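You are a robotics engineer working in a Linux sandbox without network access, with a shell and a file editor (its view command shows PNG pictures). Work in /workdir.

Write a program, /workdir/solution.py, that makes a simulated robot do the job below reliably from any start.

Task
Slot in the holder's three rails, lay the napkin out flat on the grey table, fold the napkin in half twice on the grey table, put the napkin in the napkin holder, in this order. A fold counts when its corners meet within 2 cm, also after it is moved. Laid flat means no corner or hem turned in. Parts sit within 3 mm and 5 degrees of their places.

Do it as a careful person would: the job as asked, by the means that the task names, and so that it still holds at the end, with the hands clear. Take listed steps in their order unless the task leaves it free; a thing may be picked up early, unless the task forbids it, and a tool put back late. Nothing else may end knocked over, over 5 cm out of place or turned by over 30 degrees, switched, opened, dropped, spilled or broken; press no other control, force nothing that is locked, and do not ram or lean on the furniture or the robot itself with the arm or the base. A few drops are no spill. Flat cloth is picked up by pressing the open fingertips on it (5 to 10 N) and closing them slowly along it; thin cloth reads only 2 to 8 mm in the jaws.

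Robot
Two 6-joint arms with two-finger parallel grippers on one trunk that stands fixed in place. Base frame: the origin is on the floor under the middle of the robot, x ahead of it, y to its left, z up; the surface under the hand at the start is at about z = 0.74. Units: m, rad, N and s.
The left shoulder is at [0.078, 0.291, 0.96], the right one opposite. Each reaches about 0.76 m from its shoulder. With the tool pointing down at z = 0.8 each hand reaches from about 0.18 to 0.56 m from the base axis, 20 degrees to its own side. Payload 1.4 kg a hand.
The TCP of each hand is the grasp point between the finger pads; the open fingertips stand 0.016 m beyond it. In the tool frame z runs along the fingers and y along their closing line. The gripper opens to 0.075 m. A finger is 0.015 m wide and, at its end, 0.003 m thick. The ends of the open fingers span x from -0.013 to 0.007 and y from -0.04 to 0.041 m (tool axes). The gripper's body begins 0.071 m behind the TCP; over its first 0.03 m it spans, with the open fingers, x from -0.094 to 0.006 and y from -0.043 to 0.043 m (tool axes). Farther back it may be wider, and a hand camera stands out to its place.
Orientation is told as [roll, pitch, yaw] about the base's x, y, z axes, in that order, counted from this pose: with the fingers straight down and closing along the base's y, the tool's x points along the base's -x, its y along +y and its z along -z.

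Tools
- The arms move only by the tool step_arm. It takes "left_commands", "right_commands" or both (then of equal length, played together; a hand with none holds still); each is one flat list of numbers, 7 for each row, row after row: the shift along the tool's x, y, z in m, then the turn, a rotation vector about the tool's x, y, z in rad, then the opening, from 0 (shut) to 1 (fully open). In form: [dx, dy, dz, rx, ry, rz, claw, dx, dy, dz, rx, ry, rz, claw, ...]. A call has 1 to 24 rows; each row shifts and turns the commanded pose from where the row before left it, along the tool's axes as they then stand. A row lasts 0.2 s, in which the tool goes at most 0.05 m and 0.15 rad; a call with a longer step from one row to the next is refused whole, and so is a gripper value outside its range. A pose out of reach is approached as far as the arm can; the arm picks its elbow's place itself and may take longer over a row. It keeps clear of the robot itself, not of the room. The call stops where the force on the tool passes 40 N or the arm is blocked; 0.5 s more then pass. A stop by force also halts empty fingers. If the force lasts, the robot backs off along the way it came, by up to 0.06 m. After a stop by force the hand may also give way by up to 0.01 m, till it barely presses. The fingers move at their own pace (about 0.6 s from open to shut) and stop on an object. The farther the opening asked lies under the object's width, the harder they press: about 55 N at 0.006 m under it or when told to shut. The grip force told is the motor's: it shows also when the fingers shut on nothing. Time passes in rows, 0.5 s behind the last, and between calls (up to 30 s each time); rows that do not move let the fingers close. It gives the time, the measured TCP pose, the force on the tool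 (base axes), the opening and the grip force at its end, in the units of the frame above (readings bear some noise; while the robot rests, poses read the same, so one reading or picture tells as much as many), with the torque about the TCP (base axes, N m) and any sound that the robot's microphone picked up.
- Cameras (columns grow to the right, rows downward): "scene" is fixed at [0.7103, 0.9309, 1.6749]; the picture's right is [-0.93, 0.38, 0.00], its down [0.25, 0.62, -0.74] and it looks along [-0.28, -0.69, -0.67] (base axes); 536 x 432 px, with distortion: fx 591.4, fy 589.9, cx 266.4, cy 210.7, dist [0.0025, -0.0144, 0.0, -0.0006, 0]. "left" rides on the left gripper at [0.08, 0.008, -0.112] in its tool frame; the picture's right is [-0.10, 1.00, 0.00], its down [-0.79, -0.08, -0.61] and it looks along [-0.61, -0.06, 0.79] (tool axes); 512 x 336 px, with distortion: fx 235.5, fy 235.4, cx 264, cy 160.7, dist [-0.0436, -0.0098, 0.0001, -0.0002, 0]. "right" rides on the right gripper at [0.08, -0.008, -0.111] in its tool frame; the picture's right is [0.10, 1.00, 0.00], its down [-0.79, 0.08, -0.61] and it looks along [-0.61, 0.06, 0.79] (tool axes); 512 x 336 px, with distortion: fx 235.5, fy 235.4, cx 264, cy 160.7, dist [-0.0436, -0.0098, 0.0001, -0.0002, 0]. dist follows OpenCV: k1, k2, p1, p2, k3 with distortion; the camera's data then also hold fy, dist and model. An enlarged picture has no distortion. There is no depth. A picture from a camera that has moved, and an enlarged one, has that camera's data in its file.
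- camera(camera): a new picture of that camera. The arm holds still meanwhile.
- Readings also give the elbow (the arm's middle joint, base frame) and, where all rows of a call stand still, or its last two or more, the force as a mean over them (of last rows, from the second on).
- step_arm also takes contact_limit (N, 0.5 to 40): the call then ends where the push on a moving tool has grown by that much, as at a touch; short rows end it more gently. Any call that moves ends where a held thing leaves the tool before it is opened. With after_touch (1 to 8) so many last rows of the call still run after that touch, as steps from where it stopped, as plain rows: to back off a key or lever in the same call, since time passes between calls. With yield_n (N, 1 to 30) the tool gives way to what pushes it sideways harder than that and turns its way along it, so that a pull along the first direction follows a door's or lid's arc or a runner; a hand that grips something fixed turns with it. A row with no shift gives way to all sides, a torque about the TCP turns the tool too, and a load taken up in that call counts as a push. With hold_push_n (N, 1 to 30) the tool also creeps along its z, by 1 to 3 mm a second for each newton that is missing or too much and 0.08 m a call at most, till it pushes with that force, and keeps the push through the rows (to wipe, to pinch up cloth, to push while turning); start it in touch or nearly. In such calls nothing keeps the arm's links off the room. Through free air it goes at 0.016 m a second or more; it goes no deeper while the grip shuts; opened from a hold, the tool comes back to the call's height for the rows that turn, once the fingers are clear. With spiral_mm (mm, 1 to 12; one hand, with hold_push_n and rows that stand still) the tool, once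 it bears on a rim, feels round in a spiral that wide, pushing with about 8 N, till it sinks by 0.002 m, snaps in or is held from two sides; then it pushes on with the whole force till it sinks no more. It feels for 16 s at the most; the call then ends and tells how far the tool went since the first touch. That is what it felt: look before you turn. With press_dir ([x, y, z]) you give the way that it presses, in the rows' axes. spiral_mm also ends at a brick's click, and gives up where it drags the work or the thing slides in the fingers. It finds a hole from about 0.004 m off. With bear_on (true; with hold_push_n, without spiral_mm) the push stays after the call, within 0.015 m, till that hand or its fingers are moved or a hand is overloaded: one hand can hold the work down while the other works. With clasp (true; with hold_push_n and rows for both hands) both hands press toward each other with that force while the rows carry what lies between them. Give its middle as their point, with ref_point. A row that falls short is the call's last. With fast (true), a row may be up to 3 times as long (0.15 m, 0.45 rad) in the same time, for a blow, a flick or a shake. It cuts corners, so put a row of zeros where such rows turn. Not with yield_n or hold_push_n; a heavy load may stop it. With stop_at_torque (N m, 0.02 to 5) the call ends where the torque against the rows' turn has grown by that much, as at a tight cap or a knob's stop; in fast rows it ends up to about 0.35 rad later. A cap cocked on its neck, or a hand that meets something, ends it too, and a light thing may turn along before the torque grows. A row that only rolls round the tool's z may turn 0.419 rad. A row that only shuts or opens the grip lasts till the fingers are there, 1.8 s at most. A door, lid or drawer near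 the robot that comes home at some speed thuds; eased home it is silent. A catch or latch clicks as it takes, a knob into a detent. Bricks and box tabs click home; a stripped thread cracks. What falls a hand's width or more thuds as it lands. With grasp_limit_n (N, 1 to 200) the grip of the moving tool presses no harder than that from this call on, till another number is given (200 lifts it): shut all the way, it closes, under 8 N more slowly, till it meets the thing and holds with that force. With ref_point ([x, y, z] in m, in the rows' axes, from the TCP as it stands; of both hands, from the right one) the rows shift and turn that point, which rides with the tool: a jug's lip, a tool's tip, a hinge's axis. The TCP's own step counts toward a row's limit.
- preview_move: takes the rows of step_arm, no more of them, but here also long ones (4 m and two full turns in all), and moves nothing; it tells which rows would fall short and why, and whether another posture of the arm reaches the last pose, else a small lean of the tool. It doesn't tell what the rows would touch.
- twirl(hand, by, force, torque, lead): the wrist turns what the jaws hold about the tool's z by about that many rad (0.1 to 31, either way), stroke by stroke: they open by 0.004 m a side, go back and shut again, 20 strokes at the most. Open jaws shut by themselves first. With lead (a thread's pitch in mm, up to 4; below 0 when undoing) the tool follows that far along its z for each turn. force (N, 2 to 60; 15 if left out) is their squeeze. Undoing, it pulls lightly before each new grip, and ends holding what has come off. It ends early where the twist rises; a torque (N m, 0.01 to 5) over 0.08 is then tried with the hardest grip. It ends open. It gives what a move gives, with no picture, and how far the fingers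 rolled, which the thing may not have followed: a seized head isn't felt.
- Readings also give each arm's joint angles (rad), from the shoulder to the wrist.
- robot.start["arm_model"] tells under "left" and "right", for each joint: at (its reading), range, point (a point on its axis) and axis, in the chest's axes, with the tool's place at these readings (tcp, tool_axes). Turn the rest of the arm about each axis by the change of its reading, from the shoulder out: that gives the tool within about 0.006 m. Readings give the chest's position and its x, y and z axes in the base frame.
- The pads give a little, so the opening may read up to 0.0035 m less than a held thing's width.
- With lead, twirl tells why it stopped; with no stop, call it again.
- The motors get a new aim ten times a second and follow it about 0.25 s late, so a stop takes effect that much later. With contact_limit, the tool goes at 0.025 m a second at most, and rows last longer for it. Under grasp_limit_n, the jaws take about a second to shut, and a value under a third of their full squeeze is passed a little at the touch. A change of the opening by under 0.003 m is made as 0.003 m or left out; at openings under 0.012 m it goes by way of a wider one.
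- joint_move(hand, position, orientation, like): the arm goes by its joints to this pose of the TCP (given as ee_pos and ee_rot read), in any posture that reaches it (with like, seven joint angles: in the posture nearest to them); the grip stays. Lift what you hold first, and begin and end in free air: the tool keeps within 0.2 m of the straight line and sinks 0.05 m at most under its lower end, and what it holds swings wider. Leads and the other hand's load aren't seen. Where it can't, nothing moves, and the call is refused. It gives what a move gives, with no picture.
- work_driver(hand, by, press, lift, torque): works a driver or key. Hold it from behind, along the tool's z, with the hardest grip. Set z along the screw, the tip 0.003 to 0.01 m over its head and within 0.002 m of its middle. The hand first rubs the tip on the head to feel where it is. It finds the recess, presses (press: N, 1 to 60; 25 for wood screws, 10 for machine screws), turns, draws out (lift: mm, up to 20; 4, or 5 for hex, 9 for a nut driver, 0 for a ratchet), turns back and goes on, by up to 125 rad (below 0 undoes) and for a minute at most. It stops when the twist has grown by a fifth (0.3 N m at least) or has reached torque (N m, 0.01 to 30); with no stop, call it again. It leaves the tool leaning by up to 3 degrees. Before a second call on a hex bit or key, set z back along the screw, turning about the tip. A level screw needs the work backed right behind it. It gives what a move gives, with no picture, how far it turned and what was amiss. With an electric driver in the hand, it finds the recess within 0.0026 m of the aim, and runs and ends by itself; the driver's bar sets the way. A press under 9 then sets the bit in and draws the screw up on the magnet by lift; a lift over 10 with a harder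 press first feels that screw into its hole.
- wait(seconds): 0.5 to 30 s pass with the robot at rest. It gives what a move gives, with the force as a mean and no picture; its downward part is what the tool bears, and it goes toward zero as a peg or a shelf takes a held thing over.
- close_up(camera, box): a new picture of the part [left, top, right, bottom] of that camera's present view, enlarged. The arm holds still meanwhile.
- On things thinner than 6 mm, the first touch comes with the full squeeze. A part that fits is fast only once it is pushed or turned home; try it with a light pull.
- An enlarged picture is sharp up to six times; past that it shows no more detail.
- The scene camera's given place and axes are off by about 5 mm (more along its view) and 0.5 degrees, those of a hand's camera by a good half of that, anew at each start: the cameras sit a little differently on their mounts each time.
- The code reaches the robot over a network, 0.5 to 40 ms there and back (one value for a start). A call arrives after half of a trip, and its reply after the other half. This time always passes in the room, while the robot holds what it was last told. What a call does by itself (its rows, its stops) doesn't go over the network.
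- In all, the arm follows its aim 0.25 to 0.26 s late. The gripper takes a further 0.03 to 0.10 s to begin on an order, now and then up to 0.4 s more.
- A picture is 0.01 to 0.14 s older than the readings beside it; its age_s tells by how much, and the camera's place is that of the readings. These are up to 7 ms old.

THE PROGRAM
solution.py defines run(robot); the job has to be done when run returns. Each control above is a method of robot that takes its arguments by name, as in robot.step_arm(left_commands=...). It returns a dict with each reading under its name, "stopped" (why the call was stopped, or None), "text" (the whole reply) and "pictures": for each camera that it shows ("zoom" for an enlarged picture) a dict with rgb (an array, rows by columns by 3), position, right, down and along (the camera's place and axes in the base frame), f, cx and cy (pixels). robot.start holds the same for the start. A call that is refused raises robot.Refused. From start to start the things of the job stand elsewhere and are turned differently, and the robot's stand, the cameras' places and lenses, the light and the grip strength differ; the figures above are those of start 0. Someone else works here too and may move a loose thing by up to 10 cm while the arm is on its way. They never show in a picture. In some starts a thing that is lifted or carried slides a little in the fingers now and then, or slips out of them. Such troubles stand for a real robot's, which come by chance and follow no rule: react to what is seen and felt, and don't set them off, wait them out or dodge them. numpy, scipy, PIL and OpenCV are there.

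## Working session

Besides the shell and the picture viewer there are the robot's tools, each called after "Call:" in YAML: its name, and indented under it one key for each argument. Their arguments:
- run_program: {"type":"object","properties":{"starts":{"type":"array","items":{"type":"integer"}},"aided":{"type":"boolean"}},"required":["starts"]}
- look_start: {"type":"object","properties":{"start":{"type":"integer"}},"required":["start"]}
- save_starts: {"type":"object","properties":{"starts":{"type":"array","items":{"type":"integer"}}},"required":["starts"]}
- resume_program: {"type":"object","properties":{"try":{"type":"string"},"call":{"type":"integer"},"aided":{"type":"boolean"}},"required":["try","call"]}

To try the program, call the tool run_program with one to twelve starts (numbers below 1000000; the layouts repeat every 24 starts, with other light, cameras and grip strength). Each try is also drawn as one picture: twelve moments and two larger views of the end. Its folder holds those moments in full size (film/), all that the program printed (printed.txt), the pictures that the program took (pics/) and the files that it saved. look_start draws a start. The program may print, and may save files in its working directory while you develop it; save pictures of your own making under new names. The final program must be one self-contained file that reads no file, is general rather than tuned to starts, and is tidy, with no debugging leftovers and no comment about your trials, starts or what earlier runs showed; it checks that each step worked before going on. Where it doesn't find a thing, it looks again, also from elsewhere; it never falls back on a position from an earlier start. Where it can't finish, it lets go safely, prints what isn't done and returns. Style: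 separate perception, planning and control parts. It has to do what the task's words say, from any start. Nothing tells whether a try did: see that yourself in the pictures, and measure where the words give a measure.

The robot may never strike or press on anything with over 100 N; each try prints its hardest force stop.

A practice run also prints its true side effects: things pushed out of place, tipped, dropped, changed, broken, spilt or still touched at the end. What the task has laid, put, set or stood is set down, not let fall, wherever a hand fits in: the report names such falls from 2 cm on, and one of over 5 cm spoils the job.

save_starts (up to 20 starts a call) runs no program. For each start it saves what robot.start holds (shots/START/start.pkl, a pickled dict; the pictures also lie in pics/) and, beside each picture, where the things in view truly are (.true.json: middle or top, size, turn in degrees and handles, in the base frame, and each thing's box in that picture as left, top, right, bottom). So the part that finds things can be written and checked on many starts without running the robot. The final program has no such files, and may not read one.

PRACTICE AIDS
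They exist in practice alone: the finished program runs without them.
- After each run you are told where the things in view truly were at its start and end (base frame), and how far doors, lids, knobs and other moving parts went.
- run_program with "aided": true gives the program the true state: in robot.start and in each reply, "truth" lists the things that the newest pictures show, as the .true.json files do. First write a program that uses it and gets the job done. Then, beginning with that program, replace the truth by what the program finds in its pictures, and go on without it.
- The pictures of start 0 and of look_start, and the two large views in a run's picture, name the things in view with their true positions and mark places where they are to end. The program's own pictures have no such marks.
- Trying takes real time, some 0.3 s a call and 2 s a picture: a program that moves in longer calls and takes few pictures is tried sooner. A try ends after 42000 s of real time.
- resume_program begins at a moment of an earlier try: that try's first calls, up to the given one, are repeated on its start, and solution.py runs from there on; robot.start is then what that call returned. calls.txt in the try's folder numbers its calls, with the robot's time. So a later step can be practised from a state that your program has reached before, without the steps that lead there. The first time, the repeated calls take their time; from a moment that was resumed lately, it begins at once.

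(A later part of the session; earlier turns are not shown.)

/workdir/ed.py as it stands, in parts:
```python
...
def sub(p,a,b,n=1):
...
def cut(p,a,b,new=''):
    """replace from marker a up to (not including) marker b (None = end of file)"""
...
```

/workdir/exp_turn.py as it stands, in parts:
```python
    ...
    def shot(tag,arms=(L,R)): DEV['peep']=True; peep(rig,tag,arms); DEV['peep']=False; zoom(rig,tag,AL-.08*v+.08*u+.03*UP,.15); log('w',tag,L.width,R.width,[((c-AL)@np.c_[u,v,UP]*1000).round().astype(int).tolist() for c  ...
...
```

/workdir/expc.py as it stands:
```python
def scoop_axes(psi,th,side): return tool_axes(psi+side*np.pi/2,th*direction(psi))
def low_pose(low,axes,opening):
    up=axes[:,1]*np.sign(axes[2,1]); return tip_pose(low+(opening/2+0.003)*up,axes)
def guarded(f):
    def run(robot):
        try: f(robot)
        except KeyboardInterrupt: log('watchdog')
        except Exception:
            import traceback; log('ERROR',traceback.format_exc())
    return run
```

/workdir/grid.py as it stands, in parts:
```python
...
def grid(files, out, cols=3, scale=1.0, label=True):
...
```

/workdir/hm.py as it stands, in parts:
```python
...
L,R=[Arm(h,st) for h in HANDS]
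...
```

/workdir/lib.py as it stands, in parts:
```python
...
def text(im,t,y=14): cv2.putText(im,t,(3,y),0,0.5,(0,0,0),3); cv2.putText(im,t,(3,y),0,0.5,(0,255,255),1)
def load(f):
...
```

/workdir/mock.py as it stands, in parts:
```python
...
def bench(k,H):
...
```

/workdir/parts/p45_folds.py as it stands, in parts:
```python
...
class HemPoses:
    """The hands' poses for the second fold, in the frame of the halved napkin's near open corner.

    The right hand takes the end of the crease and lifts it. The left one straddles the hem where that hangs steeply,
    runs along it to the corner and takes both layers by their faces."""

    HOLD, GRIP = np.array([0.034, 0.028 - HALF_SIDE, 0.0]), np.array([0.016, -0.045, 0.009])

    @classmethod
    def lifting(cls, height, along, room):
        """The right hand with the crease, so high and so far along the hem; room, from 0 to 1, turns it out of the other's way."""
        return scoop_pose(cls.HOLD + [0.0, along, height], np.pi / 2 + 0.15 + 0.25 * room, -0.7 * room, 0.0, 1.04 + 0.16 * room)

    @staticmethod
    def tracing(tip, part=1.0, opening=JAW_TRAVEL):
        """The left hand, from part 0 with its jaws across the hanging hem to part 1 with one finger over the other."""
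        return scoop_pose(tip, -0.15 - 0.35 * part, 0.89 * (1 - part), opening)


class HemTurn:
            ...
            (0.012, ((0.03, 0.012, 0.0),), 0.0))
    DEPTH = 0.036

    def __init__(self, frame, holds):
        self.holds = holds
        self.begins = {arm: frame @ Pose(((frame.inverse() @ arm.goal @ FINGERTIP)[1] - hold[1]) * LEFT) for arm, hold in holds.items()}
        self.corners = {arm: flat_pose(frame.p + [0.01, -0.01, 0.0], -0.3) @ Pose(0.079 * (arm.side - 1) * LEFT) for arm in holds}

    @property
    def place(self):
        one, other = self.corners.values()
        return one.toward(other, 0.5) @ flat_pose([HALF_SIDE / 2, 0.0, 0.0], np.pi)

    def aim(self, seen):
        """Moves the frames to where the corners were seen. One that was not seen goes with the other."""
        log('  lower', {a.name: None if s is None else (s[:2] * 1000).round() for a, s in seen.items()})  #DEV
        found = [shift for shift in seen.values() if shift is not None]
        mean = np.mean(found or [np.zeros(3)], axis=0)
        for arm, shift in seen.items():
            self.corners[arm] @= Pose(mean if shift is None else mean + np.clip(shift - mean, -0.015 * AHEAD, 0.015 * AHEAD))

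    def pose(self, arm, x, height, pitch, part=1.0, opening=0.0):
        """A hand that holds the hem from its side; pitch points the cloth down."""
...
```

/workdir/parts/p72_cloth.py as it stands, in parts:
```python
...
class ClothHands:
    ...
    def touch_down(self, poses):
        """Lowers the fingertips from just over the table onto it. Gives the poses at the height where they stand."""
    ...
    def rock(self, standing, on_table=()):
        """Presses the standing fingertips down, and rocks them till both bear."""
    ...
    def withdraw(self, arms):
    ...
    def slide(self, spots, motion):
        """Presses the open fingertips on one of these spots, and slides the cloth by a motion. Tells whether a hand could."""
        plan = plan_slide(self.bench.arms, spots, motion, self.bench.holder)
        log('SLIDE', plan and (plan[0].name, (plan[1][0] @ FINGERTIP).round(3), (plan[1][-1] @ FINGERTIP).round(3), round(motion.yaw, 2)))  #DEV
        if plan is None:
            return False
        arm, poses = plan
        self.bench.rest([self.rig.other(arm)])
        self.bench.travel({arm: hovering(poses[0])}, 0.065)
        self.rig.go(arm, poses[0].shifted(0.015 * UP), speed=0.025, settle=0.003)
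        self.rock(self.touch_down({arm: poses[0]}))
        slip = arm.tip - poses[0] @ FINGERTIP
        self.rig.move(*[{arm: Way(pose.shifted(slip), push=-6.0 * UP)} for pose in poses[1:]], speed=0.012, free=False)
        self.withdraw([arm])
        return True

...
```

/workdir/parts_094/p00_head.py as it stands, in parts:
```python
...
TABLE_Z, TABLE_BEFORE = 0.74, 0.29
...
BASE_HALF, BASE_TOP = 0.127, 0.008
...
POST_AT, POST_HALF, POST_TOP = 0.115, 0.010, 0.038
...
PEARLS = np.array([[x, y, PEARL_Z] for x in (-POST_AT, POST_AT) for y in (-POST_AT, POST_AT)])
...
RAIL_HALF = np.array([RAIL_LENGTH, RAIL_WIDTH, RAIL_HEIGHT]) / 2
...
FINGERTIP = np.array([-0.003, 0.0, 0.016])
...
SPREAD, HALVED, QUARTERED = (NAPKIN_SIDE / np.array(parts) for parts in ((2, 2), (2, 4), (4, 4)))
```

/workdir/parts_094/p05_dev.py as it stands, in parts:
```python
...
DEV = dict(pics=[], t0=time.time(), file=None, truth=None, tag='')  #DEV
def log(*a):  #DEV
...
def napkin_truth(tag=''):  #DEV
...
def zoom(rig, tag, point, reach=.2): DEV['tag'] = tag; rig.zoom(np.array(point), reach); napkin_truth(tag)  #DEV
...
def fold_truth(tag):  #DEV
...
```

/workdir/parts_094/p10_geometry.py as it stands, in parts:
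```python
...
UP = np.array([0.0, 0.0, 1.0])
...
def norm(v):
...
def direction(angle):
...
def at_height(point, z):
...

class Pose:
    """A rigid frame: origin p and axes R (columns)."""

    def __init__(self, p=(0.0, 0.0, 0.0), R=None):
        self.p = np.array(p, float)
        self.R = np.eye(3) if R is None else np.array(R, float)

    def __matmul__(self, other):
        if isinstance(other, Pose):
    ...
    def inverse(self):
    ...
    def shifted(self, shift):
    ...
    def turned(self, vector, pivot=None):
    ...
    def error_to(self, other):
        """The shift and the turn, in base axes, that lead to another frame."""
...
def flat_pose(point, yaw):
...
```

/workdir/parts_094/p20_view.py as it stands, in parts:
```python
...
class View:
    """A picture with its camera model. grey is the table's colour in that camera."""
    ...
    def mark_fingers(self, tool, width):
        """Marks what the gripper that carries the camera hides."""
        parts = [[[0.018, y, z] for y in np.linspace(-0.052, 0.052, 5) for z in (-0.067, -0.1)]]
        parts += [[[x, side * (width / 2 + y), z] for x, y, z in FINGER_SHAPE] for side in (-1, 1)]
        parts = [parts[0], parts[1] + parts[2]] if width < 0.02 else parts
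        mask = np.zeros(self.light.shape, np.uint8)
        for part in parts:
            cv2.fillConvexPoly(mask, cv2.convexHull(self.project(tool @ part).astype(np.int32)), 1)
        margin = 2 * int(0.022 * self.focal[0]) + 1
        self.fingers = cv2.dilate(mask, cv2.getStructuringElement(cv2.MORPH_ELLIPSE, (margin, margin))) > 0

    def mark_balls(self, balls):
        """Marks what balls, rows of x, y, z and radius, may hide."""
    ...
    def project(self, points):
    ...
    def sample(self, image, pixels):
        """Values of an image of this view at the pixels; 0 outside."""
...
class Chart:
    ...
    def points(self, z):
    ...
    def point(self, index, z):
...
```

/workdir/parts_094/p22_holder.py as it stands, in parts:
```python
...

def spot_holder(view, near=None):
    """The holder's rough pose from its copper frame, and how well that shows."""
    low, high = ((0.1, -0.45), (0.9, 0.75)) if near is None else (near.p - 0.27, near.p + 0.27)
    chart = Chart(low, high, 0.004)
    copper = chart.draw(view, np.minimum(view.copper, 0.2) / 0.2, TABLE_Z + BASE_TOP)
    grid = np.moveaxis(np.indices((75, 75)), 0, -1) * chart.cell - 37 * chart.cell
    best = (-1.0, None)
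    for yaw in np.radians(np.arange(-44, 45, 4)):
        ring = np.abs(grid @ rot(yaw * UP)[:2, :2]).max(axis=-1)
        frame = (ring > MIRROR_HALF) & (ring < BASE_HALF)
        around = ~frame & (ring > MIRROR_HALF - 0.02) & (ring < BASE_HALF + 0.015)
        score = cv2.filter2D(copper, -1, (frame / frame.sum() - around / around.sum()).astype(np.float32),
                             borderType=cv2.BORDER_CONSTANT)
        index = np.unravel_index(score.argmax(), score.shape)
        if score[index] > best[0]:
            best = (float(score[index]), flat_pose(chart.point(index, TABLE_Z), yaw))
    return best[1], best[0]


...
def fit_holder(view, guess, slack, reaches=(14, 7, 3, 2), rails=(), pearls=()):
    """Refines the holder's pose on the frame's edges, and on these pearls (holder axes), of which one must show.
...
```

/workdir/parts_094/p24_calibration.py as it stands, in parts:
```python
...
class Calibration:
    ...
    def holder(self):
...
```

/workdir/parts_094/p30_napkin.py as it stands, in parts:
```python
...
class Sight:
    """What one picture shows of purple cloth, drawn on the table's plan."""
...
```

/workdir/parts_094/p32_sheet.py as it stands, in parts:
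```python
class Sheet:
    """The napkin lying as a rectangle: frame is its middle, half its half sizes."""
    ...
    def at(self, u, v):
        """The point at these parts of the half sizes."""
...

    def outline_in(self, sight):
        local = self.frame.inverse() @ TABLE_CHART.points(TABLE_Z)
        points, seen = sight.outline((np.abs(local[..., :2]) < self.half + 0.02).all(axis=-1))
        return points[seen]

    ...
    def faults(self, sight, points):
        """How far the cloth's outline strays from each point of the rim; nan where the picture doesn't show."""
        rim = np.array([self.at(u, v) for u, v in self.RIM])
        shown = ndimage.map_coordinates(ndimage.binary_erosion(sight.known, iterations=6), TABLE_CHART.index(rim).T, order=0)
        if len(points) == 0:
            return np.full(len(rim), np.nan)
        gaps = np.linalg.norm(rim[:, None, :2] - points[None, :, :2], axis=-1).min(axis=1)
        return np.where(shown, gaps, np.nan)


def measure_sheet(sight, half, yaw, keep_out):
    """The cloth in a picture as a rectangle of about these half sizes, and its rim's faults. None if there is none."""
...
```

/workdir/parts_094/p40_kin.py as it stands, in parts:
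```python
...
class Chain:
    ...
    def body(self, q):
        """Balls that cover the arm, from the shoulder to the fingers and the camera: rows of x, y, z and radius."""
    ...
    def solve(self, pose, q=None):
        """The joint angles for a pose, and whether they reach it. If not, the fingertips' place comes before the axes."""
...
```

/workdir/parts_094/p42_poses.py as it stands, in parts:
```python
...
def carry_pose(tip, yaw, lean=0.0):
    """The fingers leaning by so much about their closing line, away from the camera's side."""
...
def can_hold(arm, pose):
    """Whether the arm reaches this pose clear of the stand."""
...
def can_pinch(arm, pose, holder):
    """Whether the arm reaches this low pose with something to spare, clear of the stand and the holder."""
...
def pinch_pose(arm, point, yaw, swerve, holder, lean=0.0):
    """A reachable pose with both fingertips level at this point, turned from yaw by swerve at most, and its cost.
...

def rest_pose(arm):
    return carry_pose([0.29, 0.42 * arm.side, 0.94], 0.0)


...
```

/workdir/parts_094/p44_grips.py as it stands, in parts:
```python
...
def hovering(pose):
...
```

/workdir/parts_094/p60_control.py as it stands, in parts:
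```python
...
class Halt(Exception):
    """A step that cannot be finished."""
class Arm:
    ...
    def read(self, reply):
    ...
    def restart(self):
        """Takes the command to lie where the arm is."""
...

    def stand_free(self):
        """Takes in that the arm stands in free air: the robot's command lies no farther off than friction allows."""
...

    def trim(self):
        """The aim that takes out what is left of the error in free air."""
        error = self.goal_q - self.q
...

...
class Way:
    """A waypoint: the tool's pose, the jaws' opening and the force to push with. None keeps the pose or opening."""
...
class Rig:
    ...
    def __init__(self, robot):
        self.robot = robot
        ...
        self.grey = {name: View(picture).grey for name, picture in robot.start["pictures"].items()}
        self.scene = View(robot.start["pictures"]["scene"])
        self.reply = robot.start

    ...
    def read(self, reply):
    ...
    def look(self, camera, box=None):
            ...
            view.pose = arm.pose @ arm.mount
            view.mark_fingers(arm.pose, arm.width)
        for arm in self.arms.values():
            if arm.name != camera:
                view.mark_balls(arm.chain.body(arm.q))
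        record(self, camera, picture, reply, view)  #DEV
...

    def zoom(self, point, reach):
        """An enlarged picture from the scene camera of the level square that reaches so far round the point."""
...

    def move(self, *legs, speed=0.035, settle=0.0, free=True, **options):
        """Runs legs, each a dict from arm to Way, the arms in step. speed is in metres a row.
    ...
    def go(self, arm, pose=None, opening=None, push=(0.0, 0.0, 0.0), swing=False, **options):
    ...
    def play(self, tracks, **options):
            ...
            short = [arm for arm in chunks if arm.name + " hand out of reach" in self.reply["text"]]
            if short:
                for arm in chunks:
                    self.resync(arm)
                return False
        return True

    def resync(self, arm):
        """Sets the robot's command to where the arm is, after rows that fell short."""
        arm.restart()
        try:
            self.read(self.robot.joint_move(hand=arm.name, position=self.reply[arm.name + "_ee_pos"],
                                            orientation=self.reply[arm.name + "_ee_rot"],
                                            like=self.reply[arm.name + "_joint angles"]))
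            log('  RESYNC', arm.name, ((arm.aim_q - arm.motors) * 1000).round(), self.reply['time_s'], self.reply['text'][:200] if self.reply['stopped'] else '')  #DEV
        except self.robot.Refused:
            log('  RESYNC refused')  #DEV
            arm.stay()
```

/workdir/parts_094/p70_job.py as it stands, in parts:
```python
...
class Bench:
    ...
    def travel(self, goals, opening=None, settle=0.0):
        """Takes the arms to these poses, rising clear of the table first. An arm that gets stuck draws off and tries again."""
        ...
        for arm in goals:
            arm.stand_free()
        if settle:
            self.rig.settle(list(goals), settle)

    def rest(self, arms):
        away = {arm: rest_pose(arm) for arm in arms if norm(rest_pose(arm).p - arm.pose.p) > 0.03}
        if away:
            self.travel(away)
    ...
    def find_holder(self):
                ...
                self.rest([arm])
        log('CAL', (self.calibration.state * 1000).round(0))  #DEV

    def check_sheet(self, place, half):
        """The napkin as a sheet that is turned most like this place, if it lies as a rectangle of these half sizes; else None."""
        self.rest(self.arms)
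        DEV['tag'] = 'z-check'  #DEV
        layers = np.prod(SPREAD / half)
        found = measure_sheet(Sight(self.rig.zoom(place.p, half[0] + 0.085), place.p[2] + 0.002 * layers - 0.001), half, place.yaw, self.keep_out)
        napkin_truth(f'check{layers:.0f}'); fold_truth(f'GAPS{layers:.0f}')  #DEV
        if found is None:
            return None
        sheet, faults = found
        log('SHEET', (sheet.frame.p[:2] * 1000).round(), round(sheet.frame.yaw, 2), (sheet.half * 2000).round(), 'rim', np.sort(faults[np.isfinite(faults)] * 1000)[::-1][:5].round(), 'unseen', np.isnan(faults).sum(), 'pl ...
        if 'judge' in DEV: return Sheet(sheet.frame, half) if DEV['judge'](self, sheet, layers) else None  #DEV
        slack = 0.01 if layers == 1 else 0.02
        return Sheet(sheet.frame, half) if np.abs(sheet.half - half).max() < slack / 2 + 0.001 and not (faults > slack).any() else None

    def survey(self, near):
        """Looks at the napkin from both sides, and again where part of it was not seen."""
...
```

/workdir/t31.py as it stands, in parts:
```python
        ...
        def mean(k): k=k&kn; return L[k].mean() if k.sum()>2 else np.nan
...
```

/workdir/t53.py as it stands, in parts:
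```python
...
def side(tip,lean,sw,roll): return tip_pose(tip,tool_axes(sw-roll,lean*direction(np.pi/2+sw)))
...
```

```bash
cd /workdir && sed -n 835,862p runs/043_start1038/log.txt | cut -c1-175; python st.py '043_start58' | cut -c1-300; sed -n '90,233p' parts/p76*
```

```text
  pic 121 right tab
  tab right [ 22. -12.   0.]
    t=587.0 real=950 l n=3 tip=[ 544.3 -112.3  746.1] miss=[-1.3 -8.9  8.9] rot=[-1.1 -0.2 -0.9] lag=[ -2.   9. -25.  18. -27. -19.] F=[-7.7, 9.2, 4.3] w=0.003 gf=0.5 
    t=587.0 real=950 r n=3 tip=[ 518.9 -336.7  754.3] miss=[ 0.7 -1.1  0.7] rot=[ 0.  -0.   0.3] lag=[  7.  20.  12. -13.  14.   9.] F=[-1.5, -0.7, 2.9] w=0.0022 gf=0.1 
    t=587.7 real=952 l n=1 tip=[ 543.5 -113.7  745.9] miss=[-0.6 -7.5  9.1] rot=[-1.  -0.7 -0.5] lag=[ 16. -35. -22.  11. -25. -18.] F=[-2.1, 5.2, -0.2] w=0.0029 gf=0.2 
    t=588.5 real=953 l n=1 tip=[ 541.5 -119.3  750. ] miss=[ 1.4 -1.8  5. ] rot=[-0.6 -0.5  0. ] lag=[ 16. -46. -11. -25. -21. -18.] F=[0.6, -2.2, -1.1] w=0.0029 gf=0.2 
    t=589.2 real=955 l n=1 tip=[ 540.1 -119.7  744.9] miss=[ 2.8 -1.5 10.1] rot=[-0.6 -0.5  0.3] lag=[ 14. -53.  -4. -13.  15. -16.] F=[5.2, -8.2, -1.6] w=0.0029 gf=0.4 
    t=590.7 real=958 l n=5 tip=[ 547.6 -119.6  743.4] miss=[-4.7 -1.6 -9.4] rot=[-0.2  2.1 -1.1] lag=[ 10.  18.   3.  -7. -25. -13.] F=[-4.8, 6.1, 6.7] w=0.003 gf=0.7 
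    t=590.7 real=958 r n=5 tip=[ 521.5 -337.7  740.7] miss=[-1.9 -0.1 -6.7] rot=[0.5 0.4 0.4] lag=[  6.  33.  19. -25.   6.   8.] F=[-1.2, -0.7, 5.6] w=0.0022 gf=0.1 
    t=591.6 real=961 l n=1 tip=[ 548.6 -119.8  742.8] miss=[-1.   0.2  0.6] rot=[ 0.   1.6 -0.6] lag=[-14. -13.  22.  71. -74.  -6.] F=[3.4, -6.8, 2.9] w=0.0029 gf=0.0 
    t=591.6 real=961 r n=1 tip=[ 521.3 -337.9  741.2] miss=[ 0.2  0.2 -0.4] rot=[0.4 0.1 0.1] lag=[-11.  38.  -6.  22. -35. -20.] F=[-7.1, 0.7, 4.1] w=0.0022 gf=0.0 
  pic 122 left pressed
  pic 123 right pressed
  slips {'left': [5.8, 1.9, 2.8], 'right': [2.0, 0.3, 1.3]}
    t=593.7 real=969 l n=7 tip=[ 589.1 -109.2  742.4] miss=[-3.9 -5.4  1. ] rot=[-0.3  1.  -0.9] lag=[-10.  39. -12.  34. -55.  -5.] F=[-4.5, 3.8, 7.1] w=0.0032 gf=0.4 
    t=593.7 real=969 r n=7 tip=[ 582.3 -340.5  741.7] miss=[-2.7 -2.2 -1. ] rot=[-0.4  0.8  0.1] lag=[-12.  43. -17.  14. -21. -25.] F=[-9.2, 2.0, 4.4] w=0.0022 gf=0.0 
  pic 124 left drawn
  pic 125 right drawn
    t=595.5 real=975 l n=6 tip=[552.6 -99.  782.7] miss=[ 3.7 -8.4 23.3] rot=[-1.3 -1.5 -0.6] lag=[ 14. -57.   1. -14.  15.   5.] F=[6.1, -8.4, -2.8] w=0.0029 gf=0.3 
    t=595.5 real=975 r n=6 tip=[ 576.9 -338.4  815.1] miss=[ 0.9 -1.6  6.3] rot=[-0.2 -0.8 -0.3] lag=[-12. -45.  -2.   6. -11. -14.] F=[0.7, 0.0, -2.9] w=0.0022 gf=0.1 
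    t=600.8 real=988 l n=24 tip=[293.2 423.9 941.7] miss=[-3.2 -3.9 -1.7] rot=[-3.  -0.5  1.1] lag=[-10.  -8.   2.   6. -54.   1.] F=[4.3, 0.7, 0.7] w=0.0029 gf=0.6 
    t=600.8 real=988 r n=24 tip=[ 290.  -418.7  941.8] miss=[-0.  -1.3 -1.8] rot=[-0.1 -0.9 -2.3] lag=[-14. -19.  10.  -7.  10.  23.] F=[5.2, -1.3, 1.7] w=0.0022 gf=0.0 
    t=601.6 real=990 l n=1 tip=[282.7 421.5 942.8] miss=[ 7.3 -1.5 -2.8] rot=[-1.7 -0.9 -1. ] lag=[-13.  -7.   1.   4. -48.  -3.] F=[5.1, 1.1, 1.1] w=0.0029 gf=0.3 
    t=601.6 real=990 r n=1 tip=[ 286.  -417.9  941.8] miss=[ 4.  -2.1 -1.8] rot=[-0.1 -0.8  0.3] lag=[-12. -23.  15.  -5.  12.  11.] F=[5.8, -2.0, 1.4] w=0.0022 gf=0.0 
  pic 126 scene z-check
NAPKIN check1 open 0.39 top 0.957 [[402, 389, 748], [458, 255, 741], [297, 352, 750], [266, 414, 880]] sides [191. 145. 188. 147.]
    t=605.3 real=995 l n=15 tip=[399.9 -40.  968.5] miss=[0.4 3.5 1.5] rot=[ 0.  -0.5 -0. ] lag=[  7.  -5.  26.  -6. -10. -23.] F=[-4.9, 5.1, -2.4] w=0.0738 gf=0.1 
    t=605.3 real=995 r n=15 tip=[ 424.4 -386.6  951.9] miss=[ 1.6 -2.7  2.5] rot=[-0.2 -0.5  0.3] lag=[  4.  20. -23.  16. -13. -28.] F=[-6.4, 1.4, -2.5] w=0.0736 gf=0.0 
58:  !body HALT a rail was not found [226]
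        DEV['tag'] = 'examine'  #DEV
        yaws = sorted((wrap(rail.yaw), wrap(rail.yaw + np.pi)), key=lambda yaw: abs(yaw + 0.3))
        poses = (view_pose(arm, np.maximum(rail.p, [NEAREST_X + 0.01, -1, 0]), yaw, 0.3, 0.35) for yaw in yaws)
        pose = next((pose for pose in poses if pose is not None), None)
        if pose is None:
            return None
        self.bench.travel({arm: pose}, JAW_TRAVEL)
        self.views.append(self.rig.look(arm.name))
        found = [(score, seen, half) for half in (RAIL_HALF, LYING_HALF) for on_holder in (True, False)
                 for score, seen in self.rails_in(self.views[-1], half, on_holder) if same_rail(rail, seen) and score > 0.62]
        log('  EXAMINE', rail.p[:2].round(3), [(r.p[:2].round(3).tolist(), round(np.degrees(r.yaw)), round(float(s), 2), 'lying' * (h is LYING_HALF)) for s, r, h in found])  #DEV
        return max(found, key=lambda sighting: sighting[0] - 10 * abs(rail.inverse() @ sighting[1].p)[1])[1:] if found else None

    def grasp(self, arm, rail, grip, half, slack=ON_TABLE):
        """Hovers over the rail, aims by sight if it stands, and shuts the jaws on it. Tells whether they hold it."""
        rig = self.rig
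        self.bench.travel({arm: backed_off(rail @ grip, 0.08)}, 3 * half[1] + 0.01)
        for back in (0.025, 0.0):
            DEV['tag'] = 'aim'  #DEV
            if half is RAIL_HALF:
                seen = fit_rail(rig.look(arm.name), rail, slack, half, (14, 6, 3))
                if seen is None: log('  aim: none', DEBUG.get('rail', [0] * 3)[2])  #DEV
                if seen is None and back > 0:
                    return False
                local = rail.inverse() @ (seen or rail)
                log('  aim', (local.p * 1000).round(1), f'{np.degrees(local.yaw):.1f}')  #DEV
                rail = rail @ flat_pose(at_height(local.p, 0.0), local.yaw)
            rig.go(arm, backed_off(rail @ grip, back), speed=0.02, settle=0.002)
        rig.move({arm: Way(opening=0.0)}, {arm: Way()})
        return arm.width > 1.2 * half[1]

    def pick(self, rail, grip, half):
        """Takes the rail and lifts it over the holder's posts. Tells whether the hand holds it."""
        arm = self.arm
        plan = rail_grasp(arm, rail, grip)
        if plan is None or not self.grasp(arm, *plan, half):
            return False
        self.rig.move({arm: Way(arm.goal.shifted(0.015 * UP))}, {arm: Way(arm.goal.shifted(0.062 * UP))}, speed=0.02)
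        if arm.width < 1.2 * half[1]: log('  LOST', arm.width)  #DEV
        return arm.width > 1.2 * half[1]

    def set_down(self, arm):
        """Stands the rail that the arm holds on a bare patch of the table."""
        rig = self.rig
        place = bare_place(self.views, self.bench.holder, self.others, [arm, self.arm])
        if place is None:
            raise Halt("there is no room to stand a rail on the table")
        log('SET DOWN', place.p, place.yaw)  #DEV
        self.bench.travel({arm: backed_off(place @ RAIL_GRIP, 0.07)})
        rig.move({arm: Way(backed_off(place @ RAIL_GRIP, 0.02))}, {arm: Way(backed_off(place @ RAIL_GRIP, -0.004), push=-2 * UP)},
                 speed=0.01, free=False)
        self.release(arm)

    def release(self, arm, opening=0.021, nudge=None):
        """Opens the jaws and draws them off. On the way, a fingertip tips a leaning rail upright along nudge."""
        arm.stay()
        self.rig.move({arm: Way(opening=opening)}, {arm: Way()}, speed=0.008, free=False)
        if nudge is not None:
            raised = backed_off(arm.goal, 0.008)
            pushed = raised.turned(0.08 * np.cross(nudge, UP), raised @ FINGERTIP).shifted(0.011 * nudge)
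            self.rig.move({arm: Way(raised)}, {arm: Way(pushed)}, {arm: Way()}, speed=0.004, free=False)
        self.rig.move({arm: Way(backed_off(arm.goal, 0.02))}, {arm: Way(backed_off(arm.goal, 0.07))}, speed=0.02)

    def stand_up(self, rail):
        """Takes a rail that lies on its side, and hands it to the right hand, which stands it upright."""
        giver, taker = self.arm, self.rig.right
        grip = next((grip for grip in LYING_GRIPS if rail_grasp(giver, rail, grip)), None)
        if grip is None or not self.pick(rail, grip, LYING_HALF):
            return
        offer = tip_pose([0.42, 0.03, TABLE_Z + 0.09], tool_axes(0.0, (0.0, -np.pi / 4)))
        self.bench.travel({giver: offer @ LYING_GRIPS[0].inverse() @ grip}, settle=0.002)
        held = giver.pose @ grip.inverse()
        held = held.turned(-np.sign(held.R[2, 1]) * np.pi / 2 * held.R[:, 0])
        if giver.width > 0.015 and self.grasp(taker, held, RAIL_GRIP, RAIL_HALF, self.ON_TABLE * [0, 1, 1, 1, 1, 1]):
            self.release(giver, 0.04)
            self.bench.rest([giver])
            self.set_down(taker)
        elif giver.width > 0.015:
            self.bench.rest([taker])
            self.set_down(giver)
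        self.bench.rest([taker])

    def sight(self, slot, hold):
        """From close over the slot: the tool's pose in the held rail's axes, and the holder's pose. None for one not seen."""
        bench, arm = self.bench, self.arm
        view = self.rig.look(arm.name)
        rail = fit_rail(view, arm.pose @ Pose([hold.p[0], *RAIL_GRIP.p[1:]], RAIL_GRIP.R).inverse(), self.IN_HAND)
        rails = [rail or arm.pose @ hold.inverse()] + [bench.holder @ place for place in bench.slotted]
        seen, agree, _ = fit_holder(view, bench.holder, self.HOLDER_NEAR, (7, 4, 2), rails, [slot.pearl])
        log('  hold', 'not seen' if rail is None else (((rail.inverse() @ arm.pose).p - RAIL_GRIP.p) * 1000).round(1), f'w {arm.width} holder', slot.name, f'agree {agree}', (bench.holder.error_to(seen) * 1000).round(1)); rail_truth(rails[0], seen)  #DEV
        return rail and rail.inverse() @ arm.pose, seen if agree >= 20 else None

    def insert(self, slot):
        """Tips the held rail into the slot's mouth, one end after the other, and lets it slide down.

        Where that goes wrong, it stands the rail on the table again."""
        bench, rig, arm = self.bench, self.rig, self.arm
        hold, holder, sighted = RAIL_GRIP, bench.holder, [False, False]
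        roll = slot.entry_roll(arm, holder, hold)
        side = np.sign(roll)

        def way(*where, push=(0.0, 0.0, 0.0)):
            return {arm: Way(holder @ slot.rail_at(*where) @ hold, push=(holder @ slot.place).R @ (np.array(push) * [1, side, 1]))}

        def astray(height):
            rail = (holder @ slot.place).inverse() @ arm.pose @ hold.inverse()
            log('  STATE', slot.name, height, (rail.p * 1000).round(1), np.degrees(rotvec(rail.R)).round(1), rig.reply['left_wrist_force'], arm.width)  #DEV
            return abs(rail.p[1]) + RAIL_HALF[0] * abs(rail.yaw) > 0.009 or rail.p[2] > height

        above = way(roll, self.PITCH, -0.003, 0.0, 0.036, -0.003)
        yaws = [tool_yaw(pose) for pose in (arm.goal, above[arm].pose)]
        if np.ptp(yaws) > 2:
            rig.go(arm, carry_pose((arm.tip + above[arm].pose @ FINGERTIP) / 2 + 0.01 * UP, np.mean(yaws)), speed=0.03)
        rig.move(above, speed=0.03)
        for height in (0.018, 0.016):
            DEV['tag'] = 'over'  #DEV
            if arm.width < 0.007:
                log('  LOST', arm.width)  #DEV
                return
            seen = self.sight(slot, hold)
            hold, holder, sighted = seen[0] or hold, seen[1] or holder, np.logical_or(sighted, [part is not None for part in seen])
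            rig.move(way(roll, self.PITCH, -0.006, 0.0, height, -0.003), speed=0.012, settle=0.0013)
        if all(sighted):
            rig.move(way(roll, self.PITCH, -0.006, 0.0, 0.010, -0.003),
                     way(roll, self.PITCH, 0.001, 0.0, 0.001, -0.003, push=(1, 0, 0)),
                     way(roll, self.PITCH, 0.002, 0.001, -0.004, -0.005, push=(1.5, 0, -1)),
                     way(roll, self.PITCH, 0.003, 0.008, -0.006, -0.014, push=(2, 2, -1)), speed=0.004, free=False)
            rig.move(way(roll, -0.005, 0.004, 0.007, -0.006, -0.011, push=(2, 0.5, -1)), speed=0.004, free=False)
            rig.move(way(roll, -0.015, 0.002, 0.008, -0.007, 0.007, push=(0.5, 1.5, -2)), speed=0.003, free=False)
            DEV['tag'] = 'wedged'  #DEV
            seen = self.sight(slot, hold)
            hold, holder = seen[0] or hold, seen[1] or holder
            upright = slot.reached(arm, holder, hold, 0.04 * side, -0.01)
            if not astray(0.024):
                if upright:
                    rig.move(way(0.02 * side, -0.01, 0.001, 0.008, -0.008, 0.002, push=(0, 1, -3)),
                             way(0.02 * side, 0.0, 0.0, 0.006, -0.0195, push=(0, 0, -4)), speed=0.005, free=False)
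                if not upright or not astray(0.011):
                    self.release(arm, nudge=None if upright else -side * (holder @ slot.place).R[:, 1])
                    bench.slotted.append(slot.place)
                    return
        arm.stay()
        rig.go(arm, arm.goal.shifted(0.05 * UP), speed=0.012)
        self.set_down(arm)
```

```bash
cd /workdir && cat > t76.py <<'E'
from lib import *
import re
ims=[]
for run in sorted(glob.glob('runs/'+sys.argv[1])):
    LL=open(run+'/log.txt').readlines(); fix=False; prev=0
    for i,l in enumerate(LL):
        if l.startswith('GRIPS'): g=l.split()[-1]; fix=False
        if l.startswith('HANG'): span=l.split()[2]
        if l.startswith('FIX'): fix=True
        if l.startswith('NAPKIN check1'):
            o=float(l.split()[3])
            if fix and prev>.74:
                n=int([x for x in LL[i-3:i] if x.startswith('  pic')][-1].split()[1]); d=load(run+f'/rec/{n:03d}.pkl'); v=d['view']
                c=np.array([t for t in d['truth'] if t['name']=='napkin'][0]['own_corners']); m=c.mean(0); s=1 if 'away' in g else -1
                X=np.stack(np.meshgrid(m[0]+s*np.linspace(.2,-.2,230),m[1]+s*np.linspace(.2,-.2,230),[TABLE_Z+.003],indexing='ij'),-1)[:,:,0]
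                im=np.dstack([v.sample(v.rgb[...,k],v.project(X)) for k in (2,1,0)]); L=v.sample(v.light+v.red,v.project(X)); cl=v.sample(v.purple,v.project(X))>.15
                im=np.where(cl[...,None],np.clip(128+(L-np.median(L[cl]))*450,0,255)[...,None]*np.array([1,.6,1]),im*.5+120).astype(np.uint8).copy()
                text(im,f'{run[-3:]}:{n} {o} {g[0]} {span[2:]}'); ims.append((o,im))
            prev=o; fix=False
ims=[im for o,im in sorted(ims,key=lambda x:x[0])]; print(len(ims)); grid(ims[int(sys.argv[2]):][:48],'view/a.png',8)
E
python t76.py '061_start*' 0
```

```text
31
```

View /workdir/view/a.png

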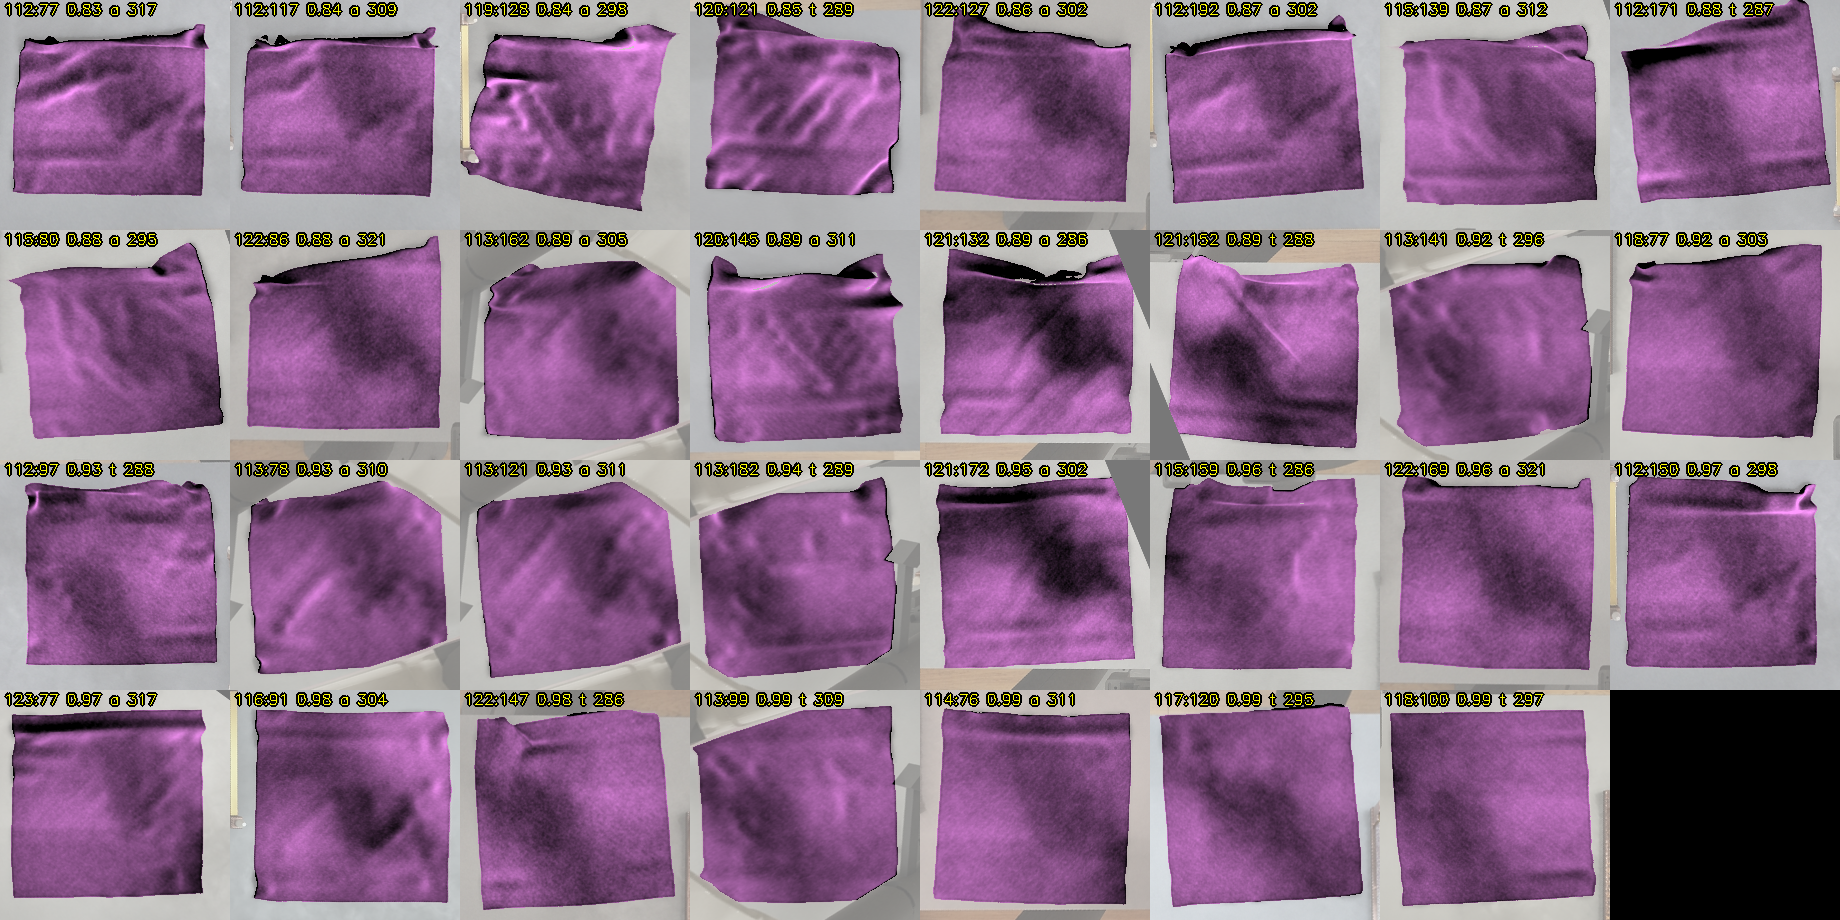

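```bash
cd /workdir && cp -r parts parts_101 && cat ed.py && cat > e1.py <<'E'
from ed import *
cut('p60','    def stand_free(self):','    def trim(self):','')
sub('p60','''            if short:
                for arm in chunks:
                    self.resync(arm)
''','''            if short:
                for arm in chunks:
                    arm.restart()
                    self.resync(arm)
''')
cut('p60','    def resync(self, arm):',None,'''    def resync(self, arm):
        """Sets the robot's command to where the arm is. Tells whether the robot took that."""
        try:
            reply = self.robot.joint_move(hand=arm.name, position=self.reply[arm.name + "_ee_pos"],
                                          orientation=self.reply[arm.name + "_ee_rot"], like=self.reply[arm.name + "_joint angles"])
        except self.robot.Refused:
            log('  RESYNC refused')  #DEV
            return False
        arm.restart()
        self.read(reply)
        log('  RESYNC', arm.name, ((arm.aim_q - arm.motors) * 1000).round(), self.reply['time_s'], self.reply['text'][:200] if self.reply['stopped'] else '')  #DEV
        return True

    def renew(self, arm):
        """Commands an arm in free air anew, if it rests farther from its goal than friction accounts for."""
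        goal = arm.goal
        if (np.abs(arm.goal_q - arm.q) > 1.2 * arm.AHEAD).any() and self.resync(arm):
            self.go(arm, goal, free=False)
''')
sub('p60','''        self.scene = View(robot.start["pictures"]["scene"])
''','''        self.scene, self.scene_error = View(robot.start["pictures"]["scene"]), Pose()
''')
sub('p60','''            view.mark_fingers(arm.pose, arm.width)
''','''            view.mark_fingers(arm.pose, arm.width)
        else:
            view.pose = self.scene_error @ view.pose
''')
cut('p60','    def zoom(self, point, reach):','    def move(self','''    def zoom(self, point, reach, camera="scene", view=None):
        """An enlarged picture of the level square that reaches so far round the point. A hand's camera needs its present view."""
        view = view or self.scene
        pixels = view.project(box_corners(point, (reach, reach, 0.0)))
        low = np.clip(pixels.min(axis=0), 0, view.size - 41)
        return self.look(camera, np.r_[low, np.clip(pixels.max(axis=0), low + 40, view.size - 1)])

''')
sub('p10','''class Pose:''','''def box_corners(middle, half):
    return np.asarray(middle) + np.array(list(itertools.product((-1, 1), repeat=3))) * half


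class Pose:''')
sub('p20','''        parts = [parts[0], parts[1] + parts[2]] if width < 0.02 else parts
        mask = np.zeros(self.light.shape, np.uint8)
        for part in parts:
            cv2.fillConvexPoly(mask, cv2.convexHull(self.project(tool @ part).astype(np.int32)), 1)
        margin = 2 * int(0.022 * self.focal[0]) + 1
        self.fingers = cv2.dilate(mask, cv2.getStructuringElement(cv2.MORPH_ELLIPSE, (margin, margin))) > 0
''','''        self.mark_hulls(tool, [parts[0], parts[1] + parts[2]] if width < 0.02 else parts, 0.022)

    def mark_hulls(self, frame, parts, margin):
        """Marks what the hulls of these sets of points in a frame hide, and margin rad round them."""
        mask = np.zeros(self.light.shape, np.uint8)
        for part in parts:
            cv2.fillConvexPoly(mask, cv2.convexHull(self.project(frame @ part).astype(np.int32)), 1)
        width = 2 * int(margin * self.focal[0]) + 1
        self.fingers |= cv2.dilate(mask, cv2.getStructuringElement(cv2.MORPH_ELLIPSE, (width, width))) > 0
''')
sub('p22','''def spot_holder(view''','''POSTS = [box_corners(at_height(pearl, 0.026), (POST_HALF, POST_HALF, 0.026)) for pearl in PEARLS]


def spot_holder(view''')
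sub('p42','''def rest_pose(arm):
    return carry_pose([0.29, 0.42 * arm.side, 0.94], 0.0)
''','''def rest_pose(arm, swing=0.0):
    """A pose out of the way, with the arm swung so much farther to its side."""
    return carry_pose([0.29 + 0.12 * swing ** 2, 0.42 * arm.side, 0.94], 0.0).turned(swing * arm.side * UP, arm.chain.base)


def out_of_sight(arm, eye, points):
    """The rest pose in which the arm hides the fewest of these points from the eye."""
    rays = (points - eye) / np.linalg.norm(points - eye, axis=1, keepdims=True)

    def hidden(pose):
        balls = arm.chain.body(arm.chain.solve(pose)[0])
        return (np.linalg.norm(np.cross(rays[:, None], balls[:, :3] - eye), axis=-1) < balls[:, 3] + 0.025).any(axis=1).sum()

    return min((rest_pose(arm, swing) for swing in (0.0, 0.3, 0.6, 0.9, 1.2)), key=hidden)
''')
sub('p70','''            arm.stand_free()
''','''            self.rig.renew(arm)
''')
sub('p70','''        log('CAL', (self.calibration.state * 1000).round(0))  #DEV
''','''        log('CAL', (self.calibration.state * 1000).round(0))  #DEV
        self.place_scene_camera()

    def clear_view(self, points):
        """Takes the arms out of the scene camera's view of these points."""
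        self.rest(self.arms, lambda arm: out_of_sight(arm, self.rig.scene.pose.p, points))

    def place_scene_camera(self):
        """Learns from the holder where the scene camera truly is."""
        self.clear_view(self.holder @ box_corners(np.zeros(3), (BASE_HALF, BASE_HALF, 0.0)))
        view = self.rig.look("scene")
        guess, score = spot_holder(view, self.holder)
        seen, agree, _ = fit_holder(view, guess, np.r_[[0.02] * 3, [0.009] * 3], reaches=(4, 3, 2))
        log(f'SCENE score {score:.2f} agree {agree}', (seen.error_to(self.holder) * 1000).round())  #DEV
        if agree > 80 and norm(seen.p - self.holder.p) < 0.05:
            self.rig.scene_error = self.holder @ seen.inverse()
''')
sub('p70','''    def rest(self, arms):
        away = {arm: rest_pose(arm) for arm in arms if norm(rest_pose(arm).p - arm.pose.p) > 0.03}
''','''    def rest(self, arms, place=rest_pose):
        away = {arm: pose for arm, pose in zip(arms, map(place, arms)) if norm(pose.p - arm.pose.p) > 0.03}
''')
cut('p70','    def check_sheet(self','    def survey(self','''    def sheet_in(self, view, place, half):
        """The napkin as a sheet that is turned most like this place, if it lies as a rectangle of these half sizes; else None."""
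        layers = np.prod(SPREAD / half)
        view.mark_hulls(self.holder, POSTS + [rail @ box_corners(np.zeros(3), RAIL_HALF) for rail in self.slotted], 0.0)
        found = measure_sheet(Sight(view, place.p[2] + 0.002 * layers), half, place.yaw, self.keep_out)
        napkin_truth(f'check{layers:.0f}'); fold_truth(f'GAPS{layers:.0f}')  #DEV
        if found is None:
            return None
        sheet, faults = found
        log('SHEET', (sheet.frame.p[:2] * 1000).round(), round(sheet.frame.yaw, 2), (sheet.half * 2000).round(), 'rim', np.sort(faults[np.isfinite(faults)] * 1000)[::-1][:5].round(), 'unseen', np.isnan(faults).sum(), 'place', (place.p[:2] * 1000).round(), round(place.yaw, 2))  #DEV
        if 'judge' in DEV: return Sheet(sheet.frame, half) if DEV['judge'](self, sheet, layers) else None  #DEV
        neat = np.abs(sheet.half - half - 0.002).max() < (0.006 if layers == 1 else 0.008) and np.isnan(faults).mean() < 0.4
        return Sheet(sheet.frame, half) if neat and not (faults > (0.009 if layers == 1 else 0.018)).any() else None

    def check_sheet(self, place, half):
        """The sheet of these half sizes that the scene camera shows about this place on the table, or None."""
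        self.clear_view(Sheet(place, half + 0.02).rim)
        DEV['tag'] = 'z-check'  #DEV
        return self.sheet_in(self.rig.zoom(place.p, half[0] + 0.085), place, half)

    def find_napkin(self, near):
        """Surveys the table round this place, then the holder, and then the table's far end."""
        for place in (near, self.holder.p - [0.05, 0.08, 0.0], near - [0.0, 0.25, 0.0]):
            napkin = self.survey(place)
            if napkin is not None and napkin.found:
                return napkin
        raise Halt("the napkin was not found")

''')
sub('p32','''    def outline_in(self''','''    @property
    def rim(self):
        return np.array([self.at(u, v) for u, v in self.RIM])

    def outline_in(self''')
sub('p32','''        rim = np.array([self.at(u, v) for u, v in self.RIM])
''','''        rim = self.rim
''')
cut('p72','''        self.bench.travel({arm: hovering(poses[0])}, 0.065)''','    @staticmethod\n    def abreast','''        self.press_along({arm: poses})
        return True

    def press_along(self, paths):
        """Presses the open fingertips on the cloth, and takes it along through each arm's poses."""
        firsts = {arm: poses[0] for arm, poses in paths.items()}
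        self.bench.travel({arm: hovering(pose) for arm, pose in firsts.items()}, 0.065)
        self.rig.move({arm: Way(pose.shifted(0.015 * UP)) for arm, pose in firsts.items()}, speed=0.025, settle=0.003)
        self.rock(self.touch_down(firsts))
        slips = {arm: arm.tip - pose @ FINGERTIP for arm, pose in firsts.items()}
        for poses in list(zip(*paths.values()))[1:]:
            self.rig.move({arm: Way(pose.shifted(slips[arm]), push=-6.0 * UP) for arm, pose in zip(paths, poses)}, speed=0.012, free=False)
            if len(paths) > 1: zoom(self.rig, 'z-comb', at_height(poses[0].p + poses[1].p, 2 * TABLE_Z) / 2, .25); DEV['tag'] = 'comb'; self.rig.look('left')  #DEV
        self.withdraw(paths)

''')
E
python e1.py && cat > t77.py <<'E'
from hm import *
for H in ((.54,.205),(.49,.105),(.44,.155),(.49,.305)):
    h=flat_pose([*H,TABLE_Z],0); c=min(H[1]-BASE_HALF-.04,.04)-.165
    for a in (L,R):
        out=[]
        for yaw in (0,-.5,.5,-1.57*a.side):
            for x in np.arange(.15,.3,.01):
                p,_=pinch_pose(a,[x,c+.095*a.side,TABLE_Z],yaw,0,h)
                if p: 
                    far=max([d for d in np.arange(0,.35,.02) if can_pinch(a,p.shifted([d,0,0]),h)]); out.append((yaw,round(x,2),round(float(p.R[:,2]@direction(yaw)),1),round(far,2))); break
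        print(H,a.name,[tuple(float(v) for v in o) for o in out])
for k in range(1000,1060):
    s,th=shot(k); v=View(s['pictures']['scene']); H=[t for t in th if t['name']=='napkin holder' and 'centre' in t]
    if not H: continue
    Hp=at_height(H[0]['centre'],TABLE_Z); mid=np.array([.41,min(Hp[1]-BASE_HALF-.04,.04)-.165,TABLE_Z]); o=[]
    for P in (Sheet(Pose(mid),SPREAD+.02).rim,box_corners(Hp,(.127,.127,0))):
        v.fingers[:]=False; ps=[]
        for a in (L,R):
            p=out_of_sight(a,v.pose.p,P); v.mark_balls(a.chain.body(a.chain.solve(p)[0])); assert can_hold(a,p); ps.append(p.p[:2].round(2).tolist())
        o.append((round((v.sample(v.fingers,v.project(P))>0).mean(),2).item(),ps))
    if any(abs(p[0]-.29)>.01 for x in o for p in x[1]): print(k,o)
E
python t77.py
```

```text
import glob
def sub(p,a,b,n=1):
    p=glob.glob(f'/workdir/parts/{p}*.py')[0] if not p.endswith('.py') else p
    s=open(p).read(); assert s.count(a)>=1,(p,a); assert n==0 or s.count(a)==n,(p,a,s.count(a)); open(p,'w').write(s.replace(a,b))
def cut(p,a,b,new=''):
    """replace from marker a up to (not including) marker b (None = end of file)"""
    p=glob.glob(f'/workdir/parts/{p}*.py')[0] if not p.endswith('.py') else p
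    s=open(p).read(); i=s.index(a); j=len(s) if b is None else s.index(b,i+1); open(p,'w').write(s[:i]+new+s[j:])
(0.54, 0.205) left [(0.0, 0.18, -0.5, 0.1), (-0.5, 0.18, -0.5, 0.04), (0.5, 0.18, -0.5, 0.18), (-1.57, 0.23, 0.0, 0.18)]
(0.54, 0.205) right [(0.0, 0.18, -0.4, 0.24), (-0.5, 0.18, -0.4, 0.26), (0.5, 0.18, -0.4, 0.24), (1.57, 0.23, 0.0, 0.34)]
(0.49, 0.105) left [(0.0, 0.18, -0.5, 0.0), (-0.5, 0.2, -0.2, 0.0), (0.5, 0.18, -0.5, 0.12), (-1.57, 0.23, 0.0, 0.04)]
(0.49, 0.105) right [(0.0, 0.17, -0.6, 0.2), (-0.5, 0.18, -0.4, 0.26), (0.5, 0.18, -0.4, 0.26), (1.57, 0.23, 0.0, 0.34)]
(0.44, 0.155) left [(0.0, 0.18, -0.5, 0.06), (-0.5, 0.19, -0.3, 0.04), (0.5, 0.18, -0.5, 0.16), (-1.57, 0.23, 0.0, 0.12)]
(0.44, 0.155) right [(0.0, 0.17, -0.6, 0.2), (-0.5, 0.18, -0.4, 0.26), (0.5, 0.18, -0.4, 0.26), (1.57, 0.23, 0.0, 0.34)]
(0.49, 0.305) left [(0.0, 0.18, -0.5, 0.12), (-0.5, 0.18, -0.5, 0.04), (0.5, 0.18, -0.5, 0.18), (-1.57, 0.23, 0.0, 0.18)]
(0.49, 0.305) right [(0.0, 0.18, -0.4, 0.24), (-0.5, 0.18, -0.4, 0.26), (0.5, 0.18, -0.4, 0.24), (1.57, 0.23, 0.0, 0.32)]Traceback (most recent call last):
  File "/workdir/t77.py", line 19, in <module>
    p=out_of_sight(a,v.pose.p,P); v.mark_balls(a.chain.body(a.chain.solve(p)[0])); assert can_hold(a,p); ps.append(p.p[:2].round(2).tolist())
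                                                                                          ~~~~~~~~^^^^^
AssertionError
```

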